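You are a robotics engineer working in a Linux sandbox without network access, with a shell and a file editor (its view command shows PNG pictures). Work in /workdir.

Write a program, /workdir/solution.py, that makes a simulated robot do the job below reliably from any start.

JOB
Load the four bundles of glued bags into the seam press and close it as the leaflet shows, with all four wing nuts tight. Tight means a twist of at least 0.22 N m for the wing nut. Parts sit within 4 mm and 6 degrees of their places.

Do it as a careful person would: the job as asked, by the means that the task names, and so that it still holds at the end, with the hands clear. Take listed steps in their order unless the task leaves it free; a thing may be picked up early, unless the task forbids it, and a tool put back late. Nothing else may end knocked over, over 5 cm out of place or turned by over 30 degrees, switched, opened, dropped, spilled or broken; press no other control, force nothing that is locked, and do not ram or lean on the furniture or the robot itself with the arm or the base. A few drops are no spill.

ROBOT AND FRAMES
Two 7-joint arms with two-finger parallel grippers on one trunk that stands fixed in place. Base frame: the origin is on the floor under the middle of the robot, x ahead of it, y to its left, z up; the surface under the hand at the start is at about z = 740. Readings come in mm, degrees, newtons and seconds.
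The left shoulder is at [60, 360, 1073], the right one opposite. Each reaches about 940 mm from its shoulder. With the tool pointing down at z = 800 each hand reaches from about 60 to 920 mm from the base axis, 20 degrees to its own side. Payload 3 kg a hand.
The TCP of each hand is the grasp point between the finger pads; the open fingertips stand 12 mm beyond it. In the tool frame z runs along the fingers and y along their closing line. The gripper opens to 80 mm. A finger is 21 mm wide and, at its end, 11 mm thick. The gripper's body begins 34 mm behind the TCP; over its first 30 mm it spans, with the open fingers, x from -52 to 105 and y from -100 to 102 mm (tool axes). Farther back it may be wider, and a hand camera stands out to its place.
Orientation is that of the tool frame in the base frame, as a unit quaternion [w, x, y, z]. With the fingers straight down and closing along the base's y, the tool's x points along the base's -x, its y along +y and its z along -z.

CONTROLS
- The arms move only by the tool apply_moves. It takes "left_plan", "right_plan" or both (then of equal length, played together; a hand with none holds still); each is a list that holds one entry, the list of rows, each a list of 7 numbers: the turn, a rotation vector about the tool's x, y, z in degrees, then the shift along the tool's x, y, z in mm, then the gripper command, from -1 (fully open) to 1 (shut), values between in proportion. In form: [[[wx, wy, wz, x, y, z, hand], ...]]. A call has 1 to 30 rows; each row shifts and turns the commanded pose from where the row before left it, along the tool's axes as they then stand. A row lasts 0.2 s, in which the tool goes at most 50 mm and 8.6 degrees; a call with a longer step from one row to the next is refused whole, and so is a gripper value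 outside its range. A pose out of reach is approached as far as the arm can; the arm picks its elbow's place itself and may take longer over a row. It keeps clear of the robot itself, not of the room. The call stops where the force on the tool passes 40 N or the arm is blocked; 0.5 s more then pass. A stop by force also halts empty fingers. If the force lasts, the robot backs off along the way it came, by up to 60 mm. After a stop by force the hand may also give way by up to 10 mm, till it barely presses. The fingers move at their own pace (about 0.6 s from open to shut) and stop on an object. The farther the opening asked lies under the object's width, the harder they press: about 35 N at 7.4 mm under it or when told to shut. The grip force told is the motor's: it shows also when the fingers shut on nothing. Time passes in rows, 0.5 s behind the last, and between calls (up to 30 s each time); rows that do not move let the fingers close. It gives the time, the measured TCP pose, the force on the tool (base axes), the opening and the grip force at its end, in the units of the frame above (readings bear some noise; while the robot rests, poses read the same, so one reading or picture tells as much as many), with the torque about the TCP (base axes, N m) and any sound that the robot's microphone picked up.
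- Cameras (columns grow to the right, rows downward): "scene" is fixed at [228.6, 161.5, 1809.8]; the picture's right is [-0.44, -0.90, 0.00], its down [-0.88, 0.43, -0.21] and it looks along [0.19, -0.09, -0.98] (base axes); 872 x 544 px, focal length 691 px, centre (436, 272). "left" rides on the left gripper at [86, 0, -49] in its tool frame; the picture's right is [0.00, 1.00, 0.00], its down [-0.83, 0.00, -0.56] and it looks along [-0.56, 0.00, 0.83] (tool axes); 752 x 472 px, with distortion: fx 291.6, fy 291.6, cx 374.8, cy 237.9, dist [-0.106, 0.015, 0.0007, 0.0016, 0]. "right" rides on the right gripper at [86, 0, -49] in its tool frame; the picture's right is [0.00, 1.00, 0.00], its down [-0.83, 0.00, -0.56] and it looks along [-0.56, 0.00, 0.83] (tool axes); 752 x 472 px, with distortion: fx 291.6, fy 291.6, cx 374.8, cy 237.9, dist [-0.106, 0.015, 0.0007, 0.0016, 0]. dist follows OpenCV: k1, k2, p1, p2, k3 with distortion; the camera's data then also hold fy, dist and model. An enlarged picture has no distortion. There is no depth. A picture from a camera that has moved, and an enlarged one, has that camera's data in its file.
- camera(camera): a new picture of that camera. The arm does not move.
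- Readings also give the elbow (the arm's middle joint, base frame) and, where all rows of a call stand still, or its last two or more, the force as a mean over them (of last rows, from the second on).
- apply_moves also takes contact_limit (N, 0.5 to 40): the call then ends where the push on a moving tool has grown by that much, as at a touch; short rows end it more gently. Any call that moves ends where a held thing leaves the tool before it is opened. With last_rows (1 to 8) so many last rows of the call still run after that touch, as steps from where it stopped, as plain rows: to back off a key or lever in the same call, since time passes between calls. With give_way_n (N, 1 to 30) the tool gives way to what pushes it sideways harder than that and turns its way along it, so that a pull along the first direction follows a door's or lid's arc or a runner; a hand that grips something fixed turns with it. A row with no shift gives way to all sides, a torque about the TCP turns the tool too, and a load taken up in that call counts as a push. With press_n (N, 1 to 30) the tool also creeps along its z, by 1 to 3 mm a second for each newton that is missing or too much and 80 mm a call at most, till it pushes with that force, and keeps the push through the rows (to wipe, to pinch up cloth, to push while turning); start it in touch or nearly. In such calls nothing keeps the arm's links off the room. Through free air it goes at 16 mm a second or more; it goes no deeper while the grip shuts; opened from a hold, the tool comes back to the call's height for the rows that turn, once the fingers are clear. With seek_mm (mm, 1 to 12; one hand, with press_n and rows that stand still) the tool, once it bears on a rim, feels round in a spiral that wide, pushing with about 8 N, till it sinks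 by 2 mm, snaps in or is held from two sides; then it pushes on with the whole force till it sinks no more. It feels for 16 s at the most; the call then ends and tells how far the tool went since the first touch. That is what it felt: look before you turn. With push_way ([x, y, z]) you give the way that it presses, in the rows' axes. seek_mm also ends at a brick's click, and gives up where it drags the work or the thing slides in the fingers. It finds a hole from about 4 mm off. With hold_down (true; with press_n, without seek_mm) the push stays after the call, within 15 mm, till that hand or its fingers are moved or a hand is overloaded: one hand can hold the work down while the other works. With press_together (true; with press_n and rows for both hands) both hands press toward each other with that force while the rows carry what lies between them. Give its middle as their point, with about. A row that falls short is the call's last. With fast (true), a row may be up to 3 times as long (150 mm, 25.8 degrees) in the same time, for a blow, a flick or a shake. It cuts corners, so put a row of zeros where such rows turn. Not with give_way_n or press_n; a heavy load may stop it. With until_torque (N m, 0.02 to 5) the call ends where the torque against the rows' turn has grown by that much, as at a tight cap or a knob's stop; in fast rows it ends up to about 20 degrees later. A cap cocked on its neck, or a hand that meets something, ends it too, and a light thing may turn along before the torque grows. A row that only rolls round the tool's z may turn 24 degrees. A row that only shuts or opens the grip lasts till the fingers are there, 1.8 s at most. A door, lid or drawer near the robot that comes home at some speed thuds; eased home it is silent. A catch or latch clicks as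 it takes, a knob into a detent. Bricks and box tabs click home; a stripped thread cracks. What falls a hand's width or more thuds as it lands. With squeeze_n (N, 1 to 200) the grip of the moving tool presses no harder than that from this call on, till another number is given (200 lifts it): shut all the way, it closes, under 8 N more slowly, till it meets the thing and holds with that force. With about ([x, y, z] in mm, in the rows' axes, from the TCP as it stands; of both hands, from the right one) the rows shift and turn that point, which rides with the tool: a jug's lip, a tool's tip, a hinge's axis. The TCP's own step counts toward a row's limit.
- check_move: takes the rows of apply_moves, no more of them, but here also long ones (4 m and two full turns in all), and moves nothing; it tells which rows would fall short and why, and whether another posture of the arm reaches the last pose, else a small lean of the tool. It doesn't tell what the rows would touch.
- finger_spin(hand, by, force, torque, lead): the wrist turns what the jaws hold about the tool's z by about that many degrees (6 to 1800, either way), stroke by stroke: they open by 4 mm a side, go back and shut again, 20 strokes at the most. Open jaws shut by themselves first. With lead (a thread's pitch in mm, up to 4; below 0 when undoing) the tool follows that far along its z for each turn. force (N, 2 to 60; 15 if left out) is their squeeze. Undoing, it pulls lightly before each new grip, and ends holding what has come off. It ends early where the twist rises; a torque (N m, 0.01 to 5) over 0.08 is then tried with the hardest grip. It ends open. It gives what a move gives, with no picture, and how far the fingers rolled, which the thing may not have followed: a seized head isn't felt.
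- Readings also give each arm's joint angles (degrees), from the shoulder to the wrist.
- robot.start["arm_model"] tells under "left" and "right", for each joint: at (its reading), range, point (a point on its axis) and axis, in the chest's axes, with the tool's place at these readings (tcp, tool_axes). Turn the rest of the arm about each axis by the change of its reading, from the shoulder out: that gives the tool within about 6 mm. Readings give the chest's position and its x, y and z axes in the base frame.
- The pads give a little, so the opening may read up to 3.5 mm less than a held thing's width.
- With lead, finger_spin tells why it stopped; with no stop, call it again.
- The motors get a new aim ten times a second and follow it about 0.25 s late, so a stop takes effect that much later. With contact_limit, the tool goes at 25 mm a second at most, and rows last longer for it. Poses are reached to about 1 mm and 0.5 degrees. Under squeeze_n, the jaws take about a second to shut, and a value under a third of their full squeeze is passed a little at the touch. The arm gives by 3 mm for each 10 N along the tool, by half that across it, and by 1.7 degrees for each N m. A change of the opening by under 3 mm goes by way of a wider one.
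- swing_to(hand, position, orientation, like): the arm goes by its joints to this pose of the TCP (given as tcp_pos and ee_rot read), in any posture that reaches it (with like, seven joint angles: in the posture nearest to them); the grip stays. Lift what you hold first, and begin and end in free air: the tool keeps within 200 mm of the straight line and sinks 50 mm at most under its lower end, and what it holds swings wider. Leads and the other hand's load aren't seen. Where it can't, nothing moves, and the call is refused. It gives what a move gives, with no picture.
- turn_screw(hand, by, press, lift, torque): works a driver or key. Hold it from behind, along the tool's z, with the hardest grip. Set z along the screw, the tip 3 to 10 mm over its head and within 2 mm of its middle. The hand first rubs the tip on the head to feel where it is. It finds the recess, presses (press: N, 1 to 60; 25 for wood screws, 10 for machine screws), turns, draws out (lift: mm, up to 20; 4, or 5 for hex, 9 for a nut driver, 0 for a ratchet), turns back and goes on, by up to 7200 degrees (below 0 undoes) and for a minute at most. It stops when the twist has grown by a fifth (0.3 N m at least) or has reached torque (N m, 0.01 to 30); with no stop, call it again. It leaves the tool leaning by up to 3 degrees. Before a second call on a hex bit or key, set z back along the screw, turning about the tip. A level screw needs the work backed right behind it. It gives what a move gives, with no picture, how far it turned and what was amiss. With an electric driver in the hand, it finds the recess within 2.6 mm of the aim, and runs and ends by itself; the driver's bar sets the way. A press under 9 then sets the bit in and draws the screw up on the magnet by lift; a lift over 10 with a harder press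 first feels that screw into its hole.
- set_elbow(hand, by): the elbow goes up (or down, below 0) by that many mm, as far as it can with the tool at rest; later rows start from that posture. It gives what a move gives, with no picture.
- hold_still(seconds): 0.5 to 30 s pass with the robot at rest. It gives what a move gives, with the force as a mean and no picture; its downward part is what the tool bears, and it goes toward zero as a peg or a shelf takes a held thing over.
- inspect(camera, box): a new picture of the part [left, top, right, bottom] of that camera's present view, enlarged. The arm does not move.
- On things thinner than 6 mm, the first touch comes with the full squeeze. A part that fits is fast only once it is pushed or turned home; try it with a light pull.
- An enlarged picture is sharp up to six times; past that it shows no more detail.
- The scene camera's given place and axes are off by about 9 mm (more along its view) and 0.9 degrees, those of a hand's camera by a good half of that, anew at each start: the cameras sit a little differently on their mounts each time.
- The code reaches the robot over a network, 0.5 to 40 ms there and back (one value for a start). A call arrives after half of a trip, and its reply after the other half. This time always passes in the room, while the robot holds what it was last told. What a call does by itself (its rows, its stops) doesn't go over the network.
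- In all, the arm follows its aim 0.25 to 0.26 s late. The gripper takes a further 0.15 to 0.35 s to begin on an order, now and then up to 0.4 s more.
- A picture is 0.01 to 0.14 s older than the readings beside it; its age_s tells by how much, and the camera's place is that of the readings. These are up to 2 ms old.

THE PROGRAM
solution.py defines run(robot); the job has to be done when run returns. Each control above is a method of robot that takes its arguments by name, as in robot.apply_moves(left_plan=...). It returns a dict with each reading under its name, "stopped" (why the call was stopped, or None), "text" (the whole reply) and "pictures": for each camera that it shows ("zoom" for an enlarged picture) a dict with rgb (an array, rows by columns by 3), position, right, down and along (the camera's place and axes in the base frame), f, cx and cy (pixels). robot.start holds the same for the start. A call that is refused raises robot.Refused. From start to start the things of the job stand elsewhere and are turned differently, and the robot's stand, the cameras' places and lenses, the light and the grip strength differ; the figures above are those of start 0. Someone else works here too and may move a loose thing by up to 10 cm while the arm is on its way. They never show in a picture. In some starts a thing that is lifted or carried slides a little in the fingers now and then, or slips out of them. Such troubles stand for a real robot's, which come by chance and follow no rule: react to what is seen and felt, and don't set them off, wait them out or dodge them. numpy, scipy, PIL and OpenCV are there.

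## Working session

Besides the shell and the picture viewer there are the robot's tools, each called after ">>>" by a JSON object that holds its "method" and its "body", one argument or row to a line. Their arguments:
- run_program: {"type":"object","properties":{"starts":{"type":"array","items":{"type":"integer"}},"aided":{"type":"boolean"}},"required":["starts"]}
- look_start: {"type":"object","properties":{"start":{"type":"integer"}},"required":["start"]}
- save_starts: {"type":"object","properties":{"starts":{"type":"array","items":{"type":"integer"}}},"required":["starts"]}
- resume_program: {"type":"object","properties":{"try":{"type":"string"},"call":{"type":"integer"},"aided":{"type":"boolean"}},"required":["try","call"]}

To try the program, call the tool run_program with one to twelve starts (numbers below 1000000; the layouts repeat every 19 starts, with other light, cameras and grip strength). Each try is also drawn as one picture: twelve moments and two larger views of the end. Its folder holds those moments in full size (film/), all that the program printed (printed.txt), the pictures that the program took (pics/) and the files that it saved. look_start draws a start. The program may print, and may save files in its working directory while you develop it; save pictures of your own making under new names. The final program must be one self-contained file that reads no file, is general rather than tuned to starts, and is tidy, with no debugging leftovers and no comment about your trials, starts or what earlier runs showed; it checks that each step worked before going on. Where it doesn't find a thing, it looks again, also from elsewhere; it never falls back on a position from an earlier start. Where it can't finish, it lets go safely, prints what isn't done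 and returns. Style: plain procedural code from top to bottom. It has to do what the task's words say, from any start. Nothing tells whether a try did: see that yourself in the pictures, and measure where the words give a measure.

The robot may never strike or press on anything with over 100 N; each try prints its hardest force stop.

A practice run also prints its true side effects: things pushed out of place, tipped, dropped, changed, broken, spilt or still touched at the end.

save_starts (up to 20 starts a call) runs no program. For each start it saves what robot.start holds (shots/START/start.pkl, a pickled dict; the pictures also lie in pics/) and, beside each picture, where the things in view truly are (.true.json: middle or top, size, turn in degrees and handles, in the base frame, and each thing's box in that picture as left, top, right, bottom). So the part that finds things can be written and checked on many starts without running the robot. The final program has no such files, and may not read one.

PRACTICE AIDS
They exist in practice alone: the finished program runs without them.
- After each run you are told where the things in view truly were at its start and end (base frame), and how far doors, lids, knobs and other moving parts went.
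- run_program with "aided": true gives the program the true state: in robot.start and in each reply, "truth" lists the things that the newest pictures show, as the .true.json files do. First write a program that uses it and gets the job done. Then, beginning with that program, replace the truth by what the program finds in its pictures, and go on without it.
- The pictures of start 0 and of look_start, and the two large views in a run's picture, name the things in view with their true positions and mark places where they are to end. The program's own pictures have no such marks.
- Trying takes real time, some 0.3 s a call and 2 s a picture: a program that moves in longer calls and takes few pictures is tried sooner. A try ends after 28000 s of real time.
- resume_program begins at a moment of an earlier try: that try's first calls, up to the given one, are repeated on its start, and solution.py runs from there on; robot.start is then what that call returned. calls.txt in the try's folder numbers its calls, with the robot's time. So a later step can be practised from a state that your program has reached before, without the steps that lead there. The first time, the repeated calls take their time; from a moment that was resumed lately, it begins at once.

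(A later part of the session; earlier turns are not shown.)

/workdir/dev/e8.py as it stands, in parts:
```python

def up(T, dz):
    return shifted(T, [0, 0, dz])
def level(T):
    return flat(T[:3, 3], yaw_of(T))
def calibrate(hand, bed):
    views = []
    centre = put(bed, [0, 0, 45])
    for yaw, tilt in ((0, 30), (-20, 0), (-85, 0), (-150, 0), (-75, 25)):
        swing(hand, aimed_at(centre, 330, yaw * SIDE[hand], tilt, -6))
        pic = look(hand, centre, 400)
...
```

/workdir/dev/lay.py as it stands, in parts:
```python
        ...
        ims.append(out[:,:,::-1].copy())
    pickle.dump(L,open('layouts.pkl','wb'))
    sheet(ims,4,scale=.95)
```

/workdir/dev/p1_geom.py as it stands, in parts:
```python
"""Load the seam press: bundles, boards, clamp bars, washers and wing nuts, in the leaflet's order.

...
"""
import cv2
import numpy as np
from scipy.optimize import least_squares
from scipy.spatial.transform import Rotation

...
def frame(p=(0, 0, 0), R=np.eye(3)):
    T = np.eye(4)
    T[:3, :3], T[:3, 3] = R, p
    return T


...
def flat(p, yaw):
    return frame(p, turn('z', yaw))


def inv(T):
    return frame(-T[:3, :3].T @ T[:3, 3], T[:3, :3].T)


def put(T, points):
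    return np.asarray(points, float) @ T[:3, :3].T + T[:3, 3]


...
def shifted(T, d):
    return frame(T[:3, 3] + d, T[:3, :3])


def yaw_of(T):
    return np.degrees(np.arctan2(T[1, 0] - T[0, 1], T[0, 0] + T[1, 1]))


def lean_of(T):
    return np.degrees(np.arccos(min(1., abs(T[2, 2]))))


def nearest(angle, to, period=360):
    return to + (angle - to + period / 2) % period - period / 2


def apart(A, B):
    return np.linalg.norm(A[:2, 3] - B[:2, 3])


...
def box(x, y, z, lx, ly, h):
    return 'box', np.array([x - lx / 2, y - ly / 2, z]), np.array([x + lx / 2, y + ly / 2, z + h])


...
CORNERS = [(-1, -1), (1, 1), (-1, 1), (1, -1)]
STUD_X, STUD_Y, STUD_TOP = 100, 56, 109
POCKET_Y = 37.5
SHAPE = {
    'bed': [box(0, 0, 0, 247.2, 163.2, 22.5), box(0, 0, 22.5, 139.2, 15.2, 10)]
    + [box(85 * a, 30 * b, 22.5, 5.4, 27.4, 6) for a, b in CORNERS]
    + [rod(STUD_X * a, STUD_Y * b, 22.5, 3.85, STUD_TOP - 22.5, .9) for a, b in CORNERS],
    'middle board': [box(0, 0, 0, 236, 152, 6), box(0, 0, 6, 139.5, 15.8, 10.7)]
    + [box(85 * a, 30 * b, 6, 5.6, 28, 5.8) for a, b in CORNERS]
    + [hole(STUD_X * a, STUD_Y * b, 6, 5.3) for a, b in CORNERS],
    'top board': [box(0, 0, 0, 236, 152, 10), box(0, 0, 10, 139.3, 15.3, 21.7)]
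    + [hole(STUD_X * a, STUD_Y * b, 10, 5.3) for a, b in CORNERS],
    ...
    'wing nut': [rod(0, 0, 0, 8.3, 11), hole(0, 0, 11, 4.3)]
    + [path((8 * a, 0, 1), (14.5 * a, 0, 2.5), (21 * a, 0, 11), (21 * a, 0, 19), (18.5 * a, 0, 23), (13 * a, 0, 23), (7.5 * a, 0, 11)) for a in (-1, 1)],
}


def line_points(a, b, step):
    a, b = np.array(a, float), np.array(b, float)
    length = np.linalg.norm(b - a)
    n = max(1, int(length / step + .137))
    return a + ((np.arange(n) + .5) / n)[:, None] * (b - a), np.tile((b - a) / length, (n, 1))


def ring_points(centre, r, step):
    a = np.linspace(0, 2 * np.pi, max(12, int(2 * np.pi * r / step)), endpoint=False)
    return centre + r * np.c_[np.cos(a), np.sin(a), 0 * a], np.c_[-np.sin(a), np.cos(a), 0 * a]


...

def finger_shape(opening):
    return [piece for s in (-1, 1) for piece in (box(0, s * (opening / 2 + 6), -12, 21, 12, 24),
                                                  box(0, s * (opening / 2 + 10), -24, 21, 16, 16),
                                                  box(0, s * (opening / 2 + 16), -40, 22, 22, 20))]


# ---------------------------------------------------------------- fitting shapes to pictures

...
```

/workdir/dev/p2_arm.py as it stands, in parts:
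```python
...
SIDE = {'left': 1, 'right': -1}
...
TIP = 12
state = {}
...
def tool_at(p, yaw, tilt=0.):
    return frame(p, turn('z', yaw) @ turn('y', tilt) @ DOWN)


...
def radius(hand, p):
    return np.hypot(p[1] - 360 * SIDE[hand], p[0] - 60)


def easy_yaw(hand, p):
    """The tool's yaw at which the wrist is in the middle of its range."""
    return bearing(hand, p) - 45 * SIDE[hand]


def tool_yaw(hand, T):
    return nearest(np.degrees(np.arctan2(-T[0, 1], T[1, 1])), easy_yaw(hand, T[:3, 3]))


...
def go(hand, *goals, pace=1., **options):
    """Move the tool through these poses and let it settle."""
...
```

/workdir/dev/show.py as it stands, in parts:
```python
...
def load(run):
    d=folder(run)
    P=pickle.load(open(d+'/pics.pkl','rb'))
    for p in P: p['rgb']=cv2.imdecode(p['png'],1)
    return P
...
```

View /workdir/pics/a.png

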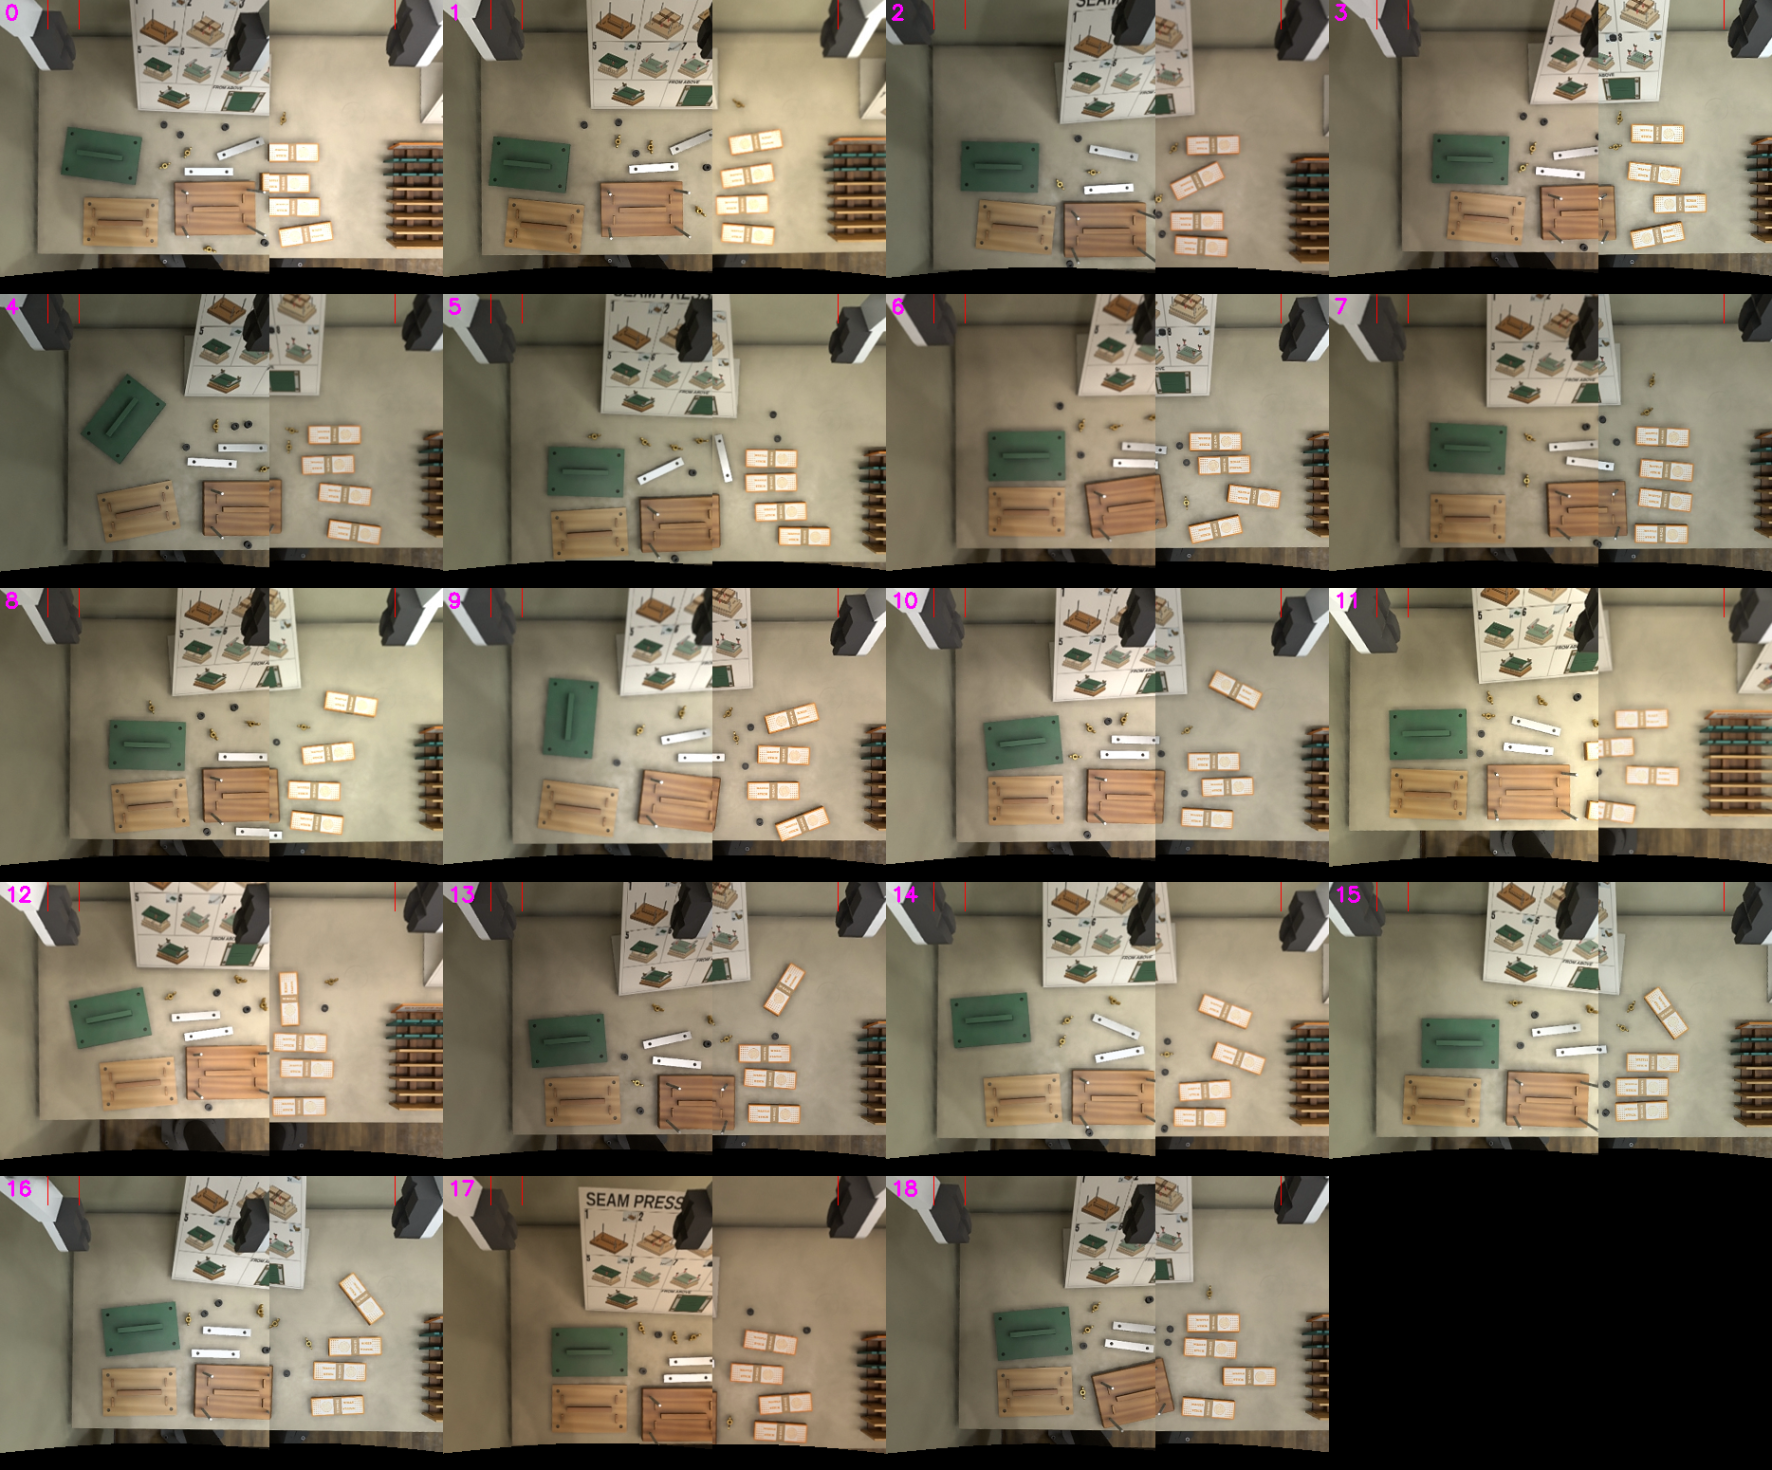

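```bash
cd /workdir/dev; python - <<'EOF'
s=open('p1_geom.py').read()
s=s.replace('''def yaw_of(T):''','''def up(T, dz):
    return shifted(T, [0, 0, dz])


def level(T):
    return flat(T[:3, 3], yaw_of(T))


def yaw_of(T):''')
a=s.index('def finger_shape(');b=s.index('# ---------------------------------------------------------------- fitting')
s=s[:a]+'''def finger_shape(opening):
    return [box(0, s * (opening / 2 + (inner + outer) / 2), z, 21, outer - inner, h) for s in (-1, 1)
            for inner, outer, z, h in ((0, 14, 0, 12), (0, 20, -10, 10), (6, 27, -34, 24))]


'''+s[b:]
s=s.replace('''def line_points(''','''# The gripper's body, the block behind it, the camera, its stalk and the wrist, in the tool's frame.
HAND = [box(0, 0, -104, 80, 208, 70), box(-38, 0, -80, 36, 34, 40), box(88, 0, -81, 38, 24, 36),
        box(55, 0, -95, 50, 10, 27), box(0, 0, -260, 170, 170, 156)]


def line_points(''').replace("for a in (-1, 1)],\n}\n\n\n# The gripper","for a in (-1, 1)],\n}\n# The gripper")
open('p1_geom.py','w').write(s)
EOF
cat > p4_plan.py <<'EOF'


# ---------------------------------------------------------------- choosing grips

# For each part: (width between the fingers, heights of the fingertips, shifts along the part, turns of the hand).
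GRIPS = {
    'bundle': [(55, (11.5,), (8, 0, 20, 32, 50), (0, 180))],
    'middle board': [(16, (7.5,), (0, -15, 15, -30, 30, -45, 45), (0, 180))],
    'top board': [(16, (13,), (0, -15, 15, -30, 30, -45, 45), (0, 180))],
    'clamp bar': [(24, (2.5, 5, 7.5), (-24, 24, -33, 33, -12, 12, 0, -45, 45, -60, 60), (0, 180))],
    'washer': [(22, (2, 4.5), (0,), range(0, 360, 15))],
    'wing nut': [(42, (9,), (0,), (90, 270)), (16.6, (2, 5), (0,), (0, 180, 20, 200, -20, 160))],
}
ROOM = 3


def grips(name, tilts=(0,)):
    """All ways to hold a part: the tool's pose in the part's frame, the width, and how awkward it is."""
    for kind, (width, tips, shifts, turns) in enumerate(GRIPS[name]):
        for tip, shift, spin, tilt in product(tips, shifts, turns, tilts):
            height = tip + 10.5 * np.sin(np.radians(abs(tilt))) + TIP * np.cos(np.radians(tilt))
            yield (flat((0, 0, 0), spin) @ tool_at((-shift, 0, height), 0, tilt), width,
                   1.5 * kind + .7 * (tip - tips[0]) + .3 * shifts.index(shift) + .12 * abs(tilt))


def surface(name):
    """Points that cover a shape's upper side."""
    points = []
    for kind, *s in SHAPE[name]:
        if kind == 'box':
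            x, y = np.meshgrid(*[np.linspace(s[0][i], s[1][i], int((s[1][i] - s[0][i]) / 5) + 2) for i in (0, 1)])
            points.append(np.c_[x.ravel(), y.ravel(), np.full(x.size, s[1][2])])
        elif kind == 'rod':
            points.append(ring_points(s[0] + [0, 0, s[2]], s[1], 3)[0])
        elif kind == 'path':
            points.append(s[0])
    return np.vstack(points)


def obstacles(things, near, but=None, within=230):
    points = np.vstack([put(thing['pose'], surface(thing['name'])) for thing in things if thing is not but])
    return points[np.linalg.norm(points[:, :2] - near[:2, 3], axis=1) < within]


def room(G, width, points):
    """The least gap between the hand, on its way down to the pose G, and the table or these points."""
    x, y, z = put(inv(G), points).T
    fingers = width / 2 + 11.5 + .75 * np.clip(1 - z, 0, 19)
    gaps = [np.maximum.reduce([np.abs(x) - 10.5, np.abs(y) - fingers, z - TIP + 8 * (z > TIP)])]
    for _, lo, hi in HAND:
        gaps.append(np.maximum.reduce([lo[0] - x, x - hi[0], np.abs(y) - hi[1], z - hi[2]]) + 1)
        gaps.append(put(G, list(product((lo[0], hi[0]), (lo[1], hi[1]), (hi[2],))))[:, 2] - TABLE)
    return np.concatenate(gaps).min()


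def strain(hand, G):
    """How near the arm comes to its limits on the way down to G; infinite where it can't go."""
    r = radius(hand, G[:3, 3] - 207 * G[:3, 2])
    wrist = abs(tool_yaw(hand, G) - easy_yaw(hand, G[:3, 3]))
    if not 308 < r < 778 or wrist > 150 or lean_of(G) > 55 or G[2, 2] > 0:
        return np.inf
    return (max(0, 350 - r) + max(0, r - 720)) / 25 + (wrist / 110) ** 4


def ways_to_pick(part, things, tilts=(0,)):
    """The grips with which a hand can get at a part, the best first."""
    points, ways = obstacles(things, part['pose'], part), []
    for rel, width, awkward in grips(part['name'], tilts):
        G = part['pose'] @ rel
        hands = [hand for hand in SIDE if strain(hand, G) < np.inf]
        gap = room(G, width, points) if hands else 0
        if gap >= ROOM:
            ways += [dict(part=part, hand=hand, rel=rel, width=width, opening=width + min(gap, 10),
                          cost=awkward + strain(hand, G) + .8 * max(0, 10 - gap)) for hand in hands]
    return sorted(ways, key=lambda way: way['cost'])


def way_to_put(way, place, points, least):
    """The way of picking, completed by the best turn of the part at a place; None if there is none."""
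    spins = range(0, 360, 15) if way['part']['name'] in ('washer', 'wing nut') else (0, 180)
    start, options = way['part']['pose'] @ way['rel'], []
    for spin in spins:
        G = place @ flat((0, 0, 0), spin) @ way['rel']
        swivel = abs(tool_yaw(way['hand'], G) - tool_yaw(way['hand'], start))
        options.append((strain(way['hand'], G) + swivel / 120, spin, G))
    for cost, spin, G in sorted(options, key=lambda option: option[0]):
        if cost < np.inf and room(G, way['width'] + 4, points) >= least:
            return dict(way, spin=flat((0, 0, 0), spin), cost=way['cost'] + cost)


def way_to_load(part, place, things):
    """The best way to take a part straight to its place in the press; None if there is none."""
    points = obstacles([thing for thing in things if thing['loaded']], place, within=170)
    ways = [way_to_put(way, place, points, 1) for way in ways_to_pick(part, things)[:24]]
    return min(filter(None, ways), key=lambda way: way['cost'], default=None)


def way_to_shift(part, things, works):
    """A way to set a part down on a free spot of the table where works(part) holds, and that spot."""
    ways = ways_to_pick(part, things, (0, -12, 12, -24, 24, 36))[:40]
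    others = cKDTree(obstacles(things, part['pose'], part, np.inf)[:, :2])
    body = surface(part['name'])[::3]
    spots = [flat((x, y, TABLE), yaw) for x in range(240, 800, 20) for y in range(-500, 500, 20)
             for yaw in yaw_of(part['pose']) + np.array([0, -45, 45, 90])
             if cv2.pointPolygonTest(state['table'], (x, y), True) > 45]
    for spot in sorted(spots, key=lambda spot: apart(spot, part['pose']) + .4 * abs(nearest(yaw_of(spot) - yaw_of(part['pose']), 0))):
        if ways and others.query(put(spot, body)[:, :2], distance_upper_bound=28)[0].min() == np.inf:
            points = obstacles(things, spot, part)
            if works(dict(part, pose=spot)):
                for way in ways:
                    G = spot @ way['rel']
                    if strain(way['hand'], G) < 3 and room(G, way['width'] + 6, points) >= 6:
                        return way, spot
    return None, None
EOF
python - <<'EOF'
s=open('/workdir/dev/p1_geom.py').read()
s=s.replace("import cv2\nimport numpy as np\nfrom scipy.optimize import least_squares\n","from itertools import product\n\nimport cv2\nimport numpy as np\nfrom scipy.optimize import least_squares\nfrom scipy.spatial import cKDTree\n")
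s=s.replace("POCKET_Y = 37.5\n","POCKET_Y = 37.5\nTABLE = 740\n")
open('/workdir/dev/p1_geom.py','w').write(s)
EOF
cat > tplan.py <<'EOF'
import pickle,time
for f in ('p1_geom.py','p2_arm.py','p4_plan.py'): exec(open(f).read())
L=pickle.load(open('layouts.pkl','rb'))
STEPS=[('bundle',[flat((0,s*POCKET_Y,23),0) for s in (1,-1)]),('middle board',[flat((0,0,41),0)]),('bundle',[flat((0,s*POCKET_Y,47),0) for s in (1,-1)]),('top board',[flat((0,0,65),0)]),
 ('clamp bar',[flat((s*STUD_X,0,75),90) for s in (1,-1)]),('washer',[flat((a*STUD_X,b*STUD_Y,87),0) for a,b in CORNERS]),('wing nut',[flat((a*STUD_X,b*STUD_Y,96),0) for a,b in CORNERS])]
for i in range(19):
    t0=time.time()
    things=[]
    for n,T in L[i]:
        if not any(t['name']==n and apart(t['pose'],T)<5 for t in things): things.append(dict(name=n,pose=T,loaded=n=='bed'))
    bed=[t for t in things if t['name']=='bed'][0]['pose']
    state['table']=cv2.convexHull(obstacles(things,bed,None,np.inf)[:,:2].astype(np.float32))
    full=[dict(name=n,pose=bed@p,loaded=True) for n,ps in STEPS[:4] for p in ps]
    out=[]
    def clear():
      for t in things:
        if t['name'] in ('clamp bar','washer','wing nut'):
            def works(p):
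                later=[o for o in things if o is not t and o['name'] not in ('bundle','middle board','top board')]+full
                return any(w['cost']<7 for w in ways_to_pick(p,later))
            if not works(t):
                way,spot=way_to_shift(t,things,works)
                out.append(f"[clear {t['name']} {t['pose'][:2,3]} -> {None if way is None else (spot[:2,3],way['hand'][0],round(way['cost'],1),round(way['opening']-way['width'],1),round(lean_of(way['rel'])))}]")
                if way: t['pose']=spot
    for k,(name,places) in enumerate(STEPS):
        if k==1: clear()
        for p in places:
            ways=[way_to_load(t,bed@p,things) for t in things if t['name']==name and not t['loaded']]
            if not ways: continue
            way=min(filter(None,ways),key=lambda w:w['cost'],default=None)
            if way is None: out.append(f'NONE {name}'); continue
            if way['cost']>5: out.append(f"{name[:6]}:{way['hand'][0]}{way['cost']:.0f}")
            way['part'].update(pose=bed@p@way['spin'],loaded=True)
    print(i,round(time.time()-t0,1),' '.join(out).replace('array','').replace('np.float64',''))
EOF
export OMP_NUM_THREADS=1; python tplan.py
```

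```text
0 9.6 [clear clamp bar [513.  90.] -> (([ 560., -160.]), 'r', (7.0), (3.5), 0)] [clear wing nut [269.  88.] -> (([ 340., -120.]), 'r', (3.1), (8.0), 0)] NONE washer NONE washer NONE washer NONE washer NONE wing nut NONE wing nut NONE wing nut NONE wing nut
1 9.7 [clear clamp bar [521.  96.] -> (([560., 260.]), 'l', (1.5), (8.5), 0)] NONE washer NONE washer NONE washer NONE washer NONE wing nut NONE wing nut NONE wing nut NONE wing nut
2 9.4 [clear clamp bar [452.  39.] -> (([460., -60.]), 'l', (4.2), (5.5), 0)] [clear washer [216. 158.] -> (([480., 140.]), 'r', (2.2), (9.7), 0)] [clear washer [ 377. -116.] -> (([ 440., -180.]), 'r', (0.0), (10.0), 0)] NONE clamp bar NONE washer NONE washer NONE washer NONE washer NONE wing nut NONE wing nut NONE wing nut NONE wing nut
3 11.0 [clear clamp bar [500.  36.] -> (([ 420., -260.]), 'l', (3.4), (5.7), 0)] [clear washer [266. -42.] -> (([ 520., -100.]), 'r', (1.7), (8.0), 0)] clamp :l7 NONE washer NONE washer NONE washer NONE washer NONE wing nut NONE wing nut NONE wing nut NONE wing nut
4 9.5 [clear clamp bar [522.  85.] -> (([520., 160.]), 'r', (2.7), 10, 0)] [clear washer [267. -28.] -> (([ 340., -200.]), 'l', (2.9), 10, 24)] [clear wing nut [503. -77.] -> (([ 520., -100.]), 'l', (1.6), 10, 12)] NONE washer NONE washer NONE washer NONE washer NONE wing nut NONE wing nut NONE wing nut NONE wing nut
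5 10.4 [clear clamp bar [495.  62.] -> (([ 420., -220.]), 'l', (1.2), (8.5), 0)] [clear washer [217.  17.] -> (([ 280., -180.]), 'l', (2.1), (9.2), 12)] NONE washer NONE washer NONE washer NONE washer NONE wing nut NONE wing nut NONE wing nut NONE wing nut
6 11.1 [clear clamp bar [514. -31.] -> (([ 440., -200.]), 'r', (1.2), (8.5), 0)] [clear clamp bar [563. -58.] -> (([580., -80.]), 'r', (1.2), (8.5), 0)] NONE clamp bar NONE washer NONE washer NONE washer NONE washer NONE wing nut NONE wing nut NONE wing nut NONE wing nut
7 8.7 [clear clamp bar [514. -67.] -> (([660.,   0.]), 'r', (1.2), (8.5), 0)] [clear washer [263. -91.] -> (([ 320., -260.]), 'l', (1.5), 10, 12)] NONE washer NONE washer NONE washer NONE washer NONE wing nut NONE wing nut NONE wing nut NONE wing nut
8 11.2 [clear clamp bar [513. -10.] -> (([580.,   0.]), 'r', (4.4), (4.5), 0)] [clear clamp bar [278. -67.] -> (([ 400., -240.]), 'r', (2.7), (6.6), 0)] [clear washer [276.  98.] -> (([540., 120.]), 'r', (0.0), (10.0), 0)] NONE washer NONE washer NONE washer NONE washer NONE wing nut NONE wing nut NONE wing nut NONE wing nut
9 11.4 [clear clamp bar [515. -57.] -> (([ 660., -120.]), 'r', (1.2), (8.5), 0)] NONE washer NONE washer NONE washer NONE washer NONE wing nut NONE wing nut NONE wing nut NONE wing nut
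10 10.3 [clear clamp bar [523.   0.] -> (([680., -40.]), 'r', (1.2), (8.5), 0)] [clear clamp bar [569. -36.] -> (([ 680., -120.]), 'r', (0.8), (9.0), 0)] [clear washer [271. 118.] -> (([520., 140.]), 'r', (1.1), (8.9), 0)] NONE washer NONE washer NONE washer NONE washer NONE wing nut NONE wing nut NONE wing nut NONE wing nut
11 8.3 [clear clamp bar [551. 127.] -> (([540., -40.]), 'l', (1.2), (8.5), 0)] NONE washer NONE washer NONE washer NONE washer NONE wing nut NONE wing nut NONE wing nut NONE wing nut
12 10.7 [clear clamp bar [567.  94.] -> (([ 460., -200.]), 'l', (1.2), (8.5), 0)] [clear clamp bar [622. 134.] -> (([640., 140.]), 'l', (1.2), (8.5), 0)] [clear washer [335.  95.] -> (([ 380., -140.]), 'r', (2.3), (9.3), 12)] NONE washer NONE washer NONE washer NONE washer NONE wing nut NONE wing nut NONE wing nut NONE wing nut
13 9.7 [clear clamp bar [477.  15.] -> (([620., -60.]), 'l', (3.8), (5.2), 0)] NONE washer NONE washer NONE washer NONE washer NONE wing nut NONE wing nut NONE wing nut NONE wing nut
14 11.2 [clear clamp bar [514.  17.] -> (([540.,  60.]), 'r', (1.2), (8.5), 0)] [clear washer [270. 107.] -> (([520., 140.]), 'r', (1.8), (8.0), 0)] [clear washer [ 453. -129.] -> (([ 460., -140.]), 'r', (0.0), (10.0), 0)] NONE clamp bar NONE washer NONE washer NONE washer NONE washer NONE wing nut NONE wing nut NONE wing nut NONE wing nut
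15 6.4 NONE clamp bar NONE washer NONE washer NONE washer NONE washer NONE wing nut NONE wing nut NONE wing nut NONE wing nut
16 10.9 [clear clamp bar [493.  75.] -> (([640., -60.]), 'l', (4.6), (4.3), 0)] [clear washer [ 429. -152.] -> (([ 420., -180.]), 'l', (0.0), (10.0), 0)] [clear washer [506. -88.] -> (([520., -80.]), 'l', (0.0), (10.0), 0)] NONE washer NONE washer NONE washer NONE washer NONE wing nut NONE wing nut NONE wing nut NONE wing nut
17 12.7 [clear clamp bar [464. -42.] -> (([ 520., -100.]), 'r', (1.2), (8.5), 0)] [clear clamp bar [411. -25.] -> (([ 440., -160.]), 'l', (8.2), (4.1), 0)] [clear washer [433. 115.] -> (([440., 120.]), 'r', (0.0), (10.0), 0)] NONE washer NONE washer NONE washer NONE washer NONE wing nut NONE wing nut NONE wing nut NONE wing nut
18 11.4 [clear clamp bar [517.  -6.] -> (([ 600., -200.]), 'r', (1.2), (8.5), 0)] [clear wing nut [371. 138.] -> (([500.,  80.]), 'r', (10.6), (6.9), 36)] NONE washer NONE washer NONE washer NONE washer NONE wing nut NONE wing nut NONE wing nut NONE wing nut
```

```bash
cd /workdir/dev; ls -la; cat p1_geom.py
```

```text
total 208
drwxr-xr-x 2 agent agent  4096 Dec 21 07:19 .
drwxr-xr-x 7 agent agent  4096 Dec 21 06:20 ..
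-rw-r--r-- 1 agent agent   886 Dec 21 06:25 an1.py
-rw-r--r-- 1 agent agent  1412 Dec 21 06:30 an2.py
-rw-r--r-- 1 agent agent  1801 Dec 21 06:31 an3.py
-rw-r--r-- 1 agent agent  2143 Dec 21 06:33 an4.py
-rw-r--r-- 1 agent agent  1554 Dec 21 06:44 an5.py
-rw-r--r-- 1 agent agent  2592 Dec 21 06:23 base.py
-rw-r--r-- 1 agent agent  1893 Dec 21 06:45 dbg.py
-rw-r--r-- 1 agent agent  1384 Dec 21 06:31 dims.py
-rw-r--r-- 1 agent agent  4551 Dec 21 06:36 e1.py
-rw-r--r-- 1 agent agent  1063 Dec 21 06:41 e2.py
-rw-r--r-- 1 agent agent  6322 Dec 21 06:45 e3.py
-rw-r--r-- 1 agent agent  2158 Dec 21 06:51 e4.py
-rw-r--r-- 1 agent agent  2098 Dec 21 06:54 e5.py
-rw-r--r-- 1 agent agent  1704 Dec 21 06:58 e6.py
-rw-r--r-- 1 agent agent  9559 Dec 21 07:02 e7.py
-rw-r--r-- 1 agent agent 10055 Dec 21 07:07 e8.py
-rw-r--r-- 1 agent agent   382 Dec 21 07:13 e9.py
-rw-r--r-- 1 agent agent  7059 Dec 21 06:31 fit.py
-rw-r--r-- 1 agent agent   852 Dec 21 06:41 gaps.py
-rw-r--r-- 1 agent agent  1235 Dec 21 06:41 kin.py
-rw-r--r-- 1 agent agent  1933 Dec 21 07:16 lay.py
-rw-r--r-- 1 agent agent 52284 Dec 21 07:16 layouts.pkl
-rw-r--r-- 1 agent agent 11667 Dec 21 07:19 p1_geom.py
-rw-r--r-- 1 agent agent  5800 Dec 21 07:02 p2_arm.py
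-rw-r--r-- 1 agent agent  5975 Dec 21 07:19 p4_plan.py
-rw-r--r-- 1 agent agent  1589 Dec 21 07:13 show.py
-rw-r--r-- 1 agent agent  2223 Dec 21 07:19 tplan.py
"""Load the seam press: bundles, boards, clamp bars, washers and wing nuts, in the leaflet's order.

Lengths are in mm. A pose is a 4 x 4 matrix. A part's frame has its origin in the middle of its
underside, x along its length and z up.
"""
from itertools import product

import cv2
import numpy as np
from scipy.optimize import least_squares
from scipy.spatial import cKDTree
from scipy.spatial.transform import Rotation

# ---------------------------------------------------------------- poses


def frame(p=(0, 0, 0), R=np.eye(3)):
    T = np.eye(4)
    T[:3, :3], T[:3, 3] = R, p
    return T


def turn(axis, degrees):
    return Rotation.from_euler(axis, degrees, degrees=True).as_matrix()


def flat(p, yaw):
    return frame(p, turn('z', yaw))


def inv(T):
    return frame(-T[:3, :3].T @ T[:3, 3], T[:3, :3].T)


def put(T, points):
    return np.asarray(points, float) @ T[:3, :3].T + T[:3, 3]


def twist(d):
    """Pose from a shift and a rotation vector in degrees."""
    return frame(d[:3], Rotation.from_rotvec(d[3:], degrees=True).as_matrix())


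def untwist(T):
    return np.r_[T[:3, 3], Rotation.from_matrix(T[:3, :3]).as_rotvec(degrees=True)]


def shifted(T, d):
    return frame(T[:3, 3] + d, T[:3, :3])


def up(T, dz):
    return shifted(T, [0, 0, dz])


def level(T):
    return flat(T[:3, 3], yaw_of(T))


def yaw_of(T):
    return np.degrees(np.arctan2(T[1, 0] - T[0, 1], T[0, 0] + T[1, 1]))


def lean_of(T):
    return np.degrees(np.arccos(min(1., abs(T[2, 2]))))


def nearest(angle, to, period=360):
    return to + (angle - to + period / 2) % period - period / 2


def apart(A, B):
    return np.linalg.norm(A[:2, 3] - B[:2, 3])


# ---------------------------------------------------------------- shapes


def box(x, y, z, lx, ly, h):
    return 'box', np.array([x - lx / 2, y - ly / 2, z]), np.array([x + lx / 2, y + ly / 2, z + h])


def rod(x, y, z, r, h, chamfer=0.):
    return 'rod', np.array([x, y, z], float), r, h, chamfer


def hole(x, y, z, r):
    return 'hole', np.array([x, y, z], float), r


def path(*corners):
    return 'path', np.array(corners, float)


def print_frame(x, y, z):
    return path((-x, -y, z), (x, -y, z), (x, y, z), (-x, y, z), (-x, -y, z))


CORNERS = [(-1, -1), (1, 1), (-1, 1), (1, -1)]
STUD_X, STUD_Y, STUD_TOP = 100, 56, 109
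POCKET_Y = 37.5
TABLE = 740
SHAPE = {
    'bed': [box(0, 0, 0, 247.2, 163.2, 22.5), box(0, 0, 22.5, 139.2, 15.2, 10)]
    + [box(85 * a, 30 * b, 22.5, 5.4, 27.4, 6) for a, b in CORNERS]
    + [rod(STUD_X * a, STUD_Y * b, 22.5, 3.85, STUD_TOP - 22.5, .9) for a, b in CORNERS],
    'middle board': [box(0, 0, 0, 236, 152, 6), box(0, 0, 6, 139.5, 15.8, 10.7)]
    + [box(85 * a, 30 * b, 6, 5.6, 28, 5.8) for a, b in CORNERS]
    + [hole(STUD_X * a, STUD_Y * b, 6, 5.3) for a, b in CORNERS],
    'top board': [box(0, 0, 0, 236, 152, 10), box(0, 0, 10, 139.3, 15.3, 21.7)]
    + [hole(STUD_X * a, STUD_Y * b, 10, 5.3) for a, b in CORNERS],
    'bundle': [box(0, 0, 0, 160, 55, 18)],
    'clamp bar': [box(0, 0, 0, 151.5, 24, 12), hole(-STUD_Y, 0, 12, 5.2), hole(STUD_Y, 0, 12, 5.2)],
    'washer': [rod(0, 0, 0, 11, 9), hole(0, 0, 9, 4.6)],
    'wing nut': [rod(0, 0, 0, 8.3, 11), hole(0, 0, 11, 4.3)]
    + [path((8 * a, 0, 1), (14.5 * a, 0, 2.5), (21 * a, 0, 11), (21 * a, 0, 19), (18.5 * a, 0, 23), (13 * a, 0, 23), (7.5 * a, 0, 11)) for a in (-1, 1)],
}
# The gripper's body, the block behind it, the camera, its stalk and the wrist, in the tool's frame.
HAND = [box(0, 0, -104, 80, 208, 70), box(-38, 0, -80, 36, 34, 40), box(88, 0, -81, 38, 24, 36),
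        box(55, 0, -95, 50, 10, 27), box(0, 0, -260, 170, 170, 156)]


def line_points(a, b, step):
    a, b = np.array(a, float), np.array(b, float)
    length = np.linalg.norm(b - a)
    n = max(1, int(length / step + .137))
    return a + ((np.arange(n) + .5) / n)[:, None] * (b - a), np.tile((b - a) / length, (n, 1))


def ring_points(centre, r, step):
    a = np.linspace(0, 2 * np.pi, max(12, int(2 * np.pi * r / step)), endpoint=False)
    return centre + r * np.c_[np.cos(a), np.sin(a), 0 * a], np.c_[-np.sin(a), np.cos(a), 0 * a]


def outline(shape, eye, step):
    """Points on the edges of a shape as seen from eye, and the edges' directions there."""
    edges = []
    for kind, *s in shape:
        if kind == 'box':
            lo, hi = s
            c = [(lo[0], lo[1]), (hi[0], lo[1]), (hi[0], hi[1]), (lo[0], hi[1])]
            edges += [line_points((*c[i - 1], hi[2]), (*c[i], hi[2]), 2 * step) for i in range(4)]
        elif kind == 'rod':
            c, r, h, chamfer = s
            edges.append(ring_points(c + [0, 0, h], r - chamfer, step / 2))
            d = eye[:2] - c[:2]
            if np.linalg.norm(d) > 3 * r:
                for a in np.arctan2(d[1], d[0]) + np.array([-1, 1]) * np.arccos(r / np.linalg.norm(d)):
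                    foot = c + [r * np.cos(a), r * np.sin(a), 0]
                    edges.append(line_points(foot, foot + [0, 0, h - chamfer], step))
        elif kind == 'hole':
            edges.append(ring_points(s[0], s[1], step / 2))
        elif kind == 'path':
            edges += [line_points(a, b, step) for a, b in zip(s[0], s[0][1:])]
    return np.vstack([e[0] for e in edges]), np.vstack([e[1] for e in edges])


def hidden(points, eye, shape, grow):
    """Which points the solids of a shape, grown by that much, hide from eye."""
    d = eye - points
    d[np.abs(d) < 1e-9] = 1e-9
    hit = np.zeros(len(points), bool)
    for kind, *s in shape:
        if kind == 'box':
            a, b = (s[0] - grow - points) / d, (s[1] + grow - points) / d
            t0, t1 = np.minimum(a, b).max(1), np.maximum(a, b).min(1)
        elif kind == 'rod':
            c, r, h, _ = s
            q = points[:, :2] - c[:2]
            A, B = (d[:, :2] ** 2).sum(1), (q * d[:, :2]).sum(1)
            root = np.sqrt(np.maximum(B * B - A * ((q * q).sum(1) - (r + grow) ** 2), 0))
            a, b = (c[2] - grow - points[:, 2]) / d[:, 2], (c[2] + h + grow - points[:, 2]) / d[:, 2]
            t0, t1 = np.maximum((-B - root) / A, np.minimum(a, b)), np.minimum((root - B) / A, np.maximum(a, b))
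        else:
            continue
        hit |= (t0 < t1) & (t1 > 0) & (t0 < 1)
    return hit


def finger_shape(opening):
    return [box(0, s * (opening / 2 + (inner + outer) / 2), z, 21, outer - inner, h) for s in (-1, 1)
            for inner, outer, z, h in ((0, 14, 0, 12), (0, 20, -10, 10), (6, 27, -34, 24))]


# ---------------------------------------------------------------- fitting shapes to pictures


def pixels(pic, points):
    """Where points, given in the camera's frame, show in its picture."""
    xy = points[:, :2] / np.maximum(points[:, 2:], 1.)
    if 'dist' in pic:
        k1, k2, p1, p2, k3 = pic['dist']
        x, y = xy.T
        r2 = np.minimum(x * x + y * y, 4.)
        k = 1 + r2 * (k1 + r2 * (k2 + r2 * k3))
        xy = np.c_[x * k + 2 * p1 * x * y + p2 * (r2 + 2 * x * x), y * k + p1 * (r2 + 2 * y * y) + 2 * p2 * x * y]
    return xy * [pic['f'], pic.get('fy', pic['f'])] + [pic['cx'], pic['cy']]


def sample(image, uv):
    uv = uv.astype(np.float32)
    return cv2.remap(image, uv[..., 0], uv[..., 1], cv2.INTER_CUBIC, borderMode=cv2.BORDER_REPLICATE)


def in_view(pic, points, margin=4):
    """Which points of the base frame lie inside the picture and are not behind a finger."""
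    uv = pixels(pic, put(inv(pic['camera']), points))
    inside = (uv > margin).all(1) & (uv < np.array(pic['rgb'].shape[1::-1]) - 1 - margin).all(1)
    T = inv(pic['tool'])
    return inside & ~hidden(put(T, points), put(T, pic['camera'][:3, 3]), finger_shape(pic['opening']), .6)


def edge_peaks(pic, uv, normal, reach):
    """Offsets and strengths of the colour edges along each normal, in half-pixel steps."""
    if 'soft' not in pic:
        pic['soft'] = cv2.GaussianBlur(np.log(pic['rgb'].astype(np.float32) + 40), (0, 0), .8)
    s = np.arange(-np.ceil(reach) - 1.5, np.ceil(reach) + 1.6, .5)
    across = uv[:, None] + s[None, :, None] * normal[:, None]
    along = (normal[:, ::-1] * [1, -1])[:, None]
    profile = sum(sample(pic['soft'], across + k * along) for k in (-1.5, 0, 1.5)) / 3
    slope = np.linalg.norm(profile[:, 2:] - profile[:, :-2], axis=2)
    a, b, c = slope[:, :-2], slope[:, 1:-1], slope[:, 2:]
    peak = (b > a) & (b >= c) & (b > .015)
    offset = s[2:-2] + .25 * (a - c) / np.minimum(a - 2 * b + c, -1e-6)
    return np.where(peak, offset, 0), np.where(peak, b, 0)


def best_shift(strength, J, sigma):
    """Random search for the change of pose that lays most outline points on edges."""
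    rng = np.random.default_rng(0)
    some = slice(None, None, 1 + len(J) // 300)
    strength, J = np.minimum(strength[some], .3).astype(np.float32) ** .5, J[some]
    n = strength.shape[1]
    tries = rng.normal(size=(3000, 6)) * sigma * .7
    for blur, spread in ((6, .25), (4, .12), (3, .06), (2, .03), (2, 0)):
        field = cv2.GaussianBlur(cv2.dilate(strength, np.ones((1, 3))), (4 * blur + 1, 1), blur / 1.5)
        field = np.pad(field, ((0, 0), (1, 1)))
        k = np.clip(np.rint(2 * tries @ J.T + (n + 1) / 2), 0, n + 1).astype(int)
        score = field[np.arange(len(J)), k].mean(1) * (1 - .005 * ((tries / sigma) ** 2).sum(1))
        best = tries[np.argsort(-score)[:30]]
        tries = np.vstack([best, np.repeat(best, 50, 0) + rng.normal(size=(1500, 6)) * sigma * spread])
    return best[0]


def fit(pic, shape, guess, sigma, covers=()):
    """Refine a pose on the picture's edges; sigma tells how unsure the guess is (shift, turn).

    Gives the pose and the share of the visible outline that lies on an edge.
    """
    sigma = np.array(sigma, float)
    prior = np.diag(sigma ** -2)
    to_camera, eye = inv(pic['camera']), pic['camera'][:3, 3]
    step = np.clip(4 * np.linalg.norm(eye - guess[:3, 3]) / pic['f'], .3, 2.5)
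    d = np.zeros(6)
    for tolerance in (None, 4, 2.5, 1.5):
        T = guess @ twist(d)
        points, along = outline(shape, put(inv(T), eye), step)
        seen = ~hidden(points, put(inv(T), eye), shape, -.2) & in_view(pic, put(T, points))
        for other, pose in covers:
            seen &= ~hidden(put(inv(pose) @ T, points), put(inv(pose), eye), other, .6)
        if seen.sum() < 12:
            return guess, 0.
        points, along = points[seen], along[seen]
        uv = pixels(pic, put(to_camera @ T, points))
        tangent = pixels(pic, put(to_camera @ T, points + .1 * along)) - uv
        normal = tangent[:, ::-1] * [1, -1] / np.maximum(np.linalg.norm(tangent, axis=1), 1e-9)[:, None]
        J = np.stack([((pixels(pic, put(to_camera @ guess @ twist(d + e), points)) - uv) * normal).sum(1) / .02
                      for e in .02 * np.eye(6)], 1)
        if tolerance is None:
            reach = np.clip(2 * np.percentile(np.linalg.norm(J * sigma, axis=1), 80), 5, 120)
            d = best_shift(edge_peaks(pic, uv, normal, reach)[1], J, sigma)
            continue
        offset, strength = edge_peaks(pic, uv, normal, tolerance)
        x, rows = np.zeros(6), np.arange(len(points))
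        for tol in tolerance * np.array([1, .7, .5, .4]):
            miss = offset - (J @ x)[:, None]
            k = (np.sqrt(strength) * np.exp(-.5 * (miss / tol) ** 2)).argmax(1)
            weight = np.minimum(strength[rows, k] / .1, 1) / (1 + (2 * miss[rows, k] / tol) ** 2) ** 2 / (tol / 2 + 1) ** 2
            x = np.linalg.solve((J.T * weight) @ J + prior, (J.T * weight) @ offset[rows, k] - prior @ d)
        d = d + x
    good = (np.abs(offset[rows, k] - J @ x) < 1.2) & (strength[rows, k] > .025)
    pic.setdefault('marks', []).append((uv + normal * (J @ x)[:, None], good))  # DEV
    return guess @ twist(d), good.mean()
```

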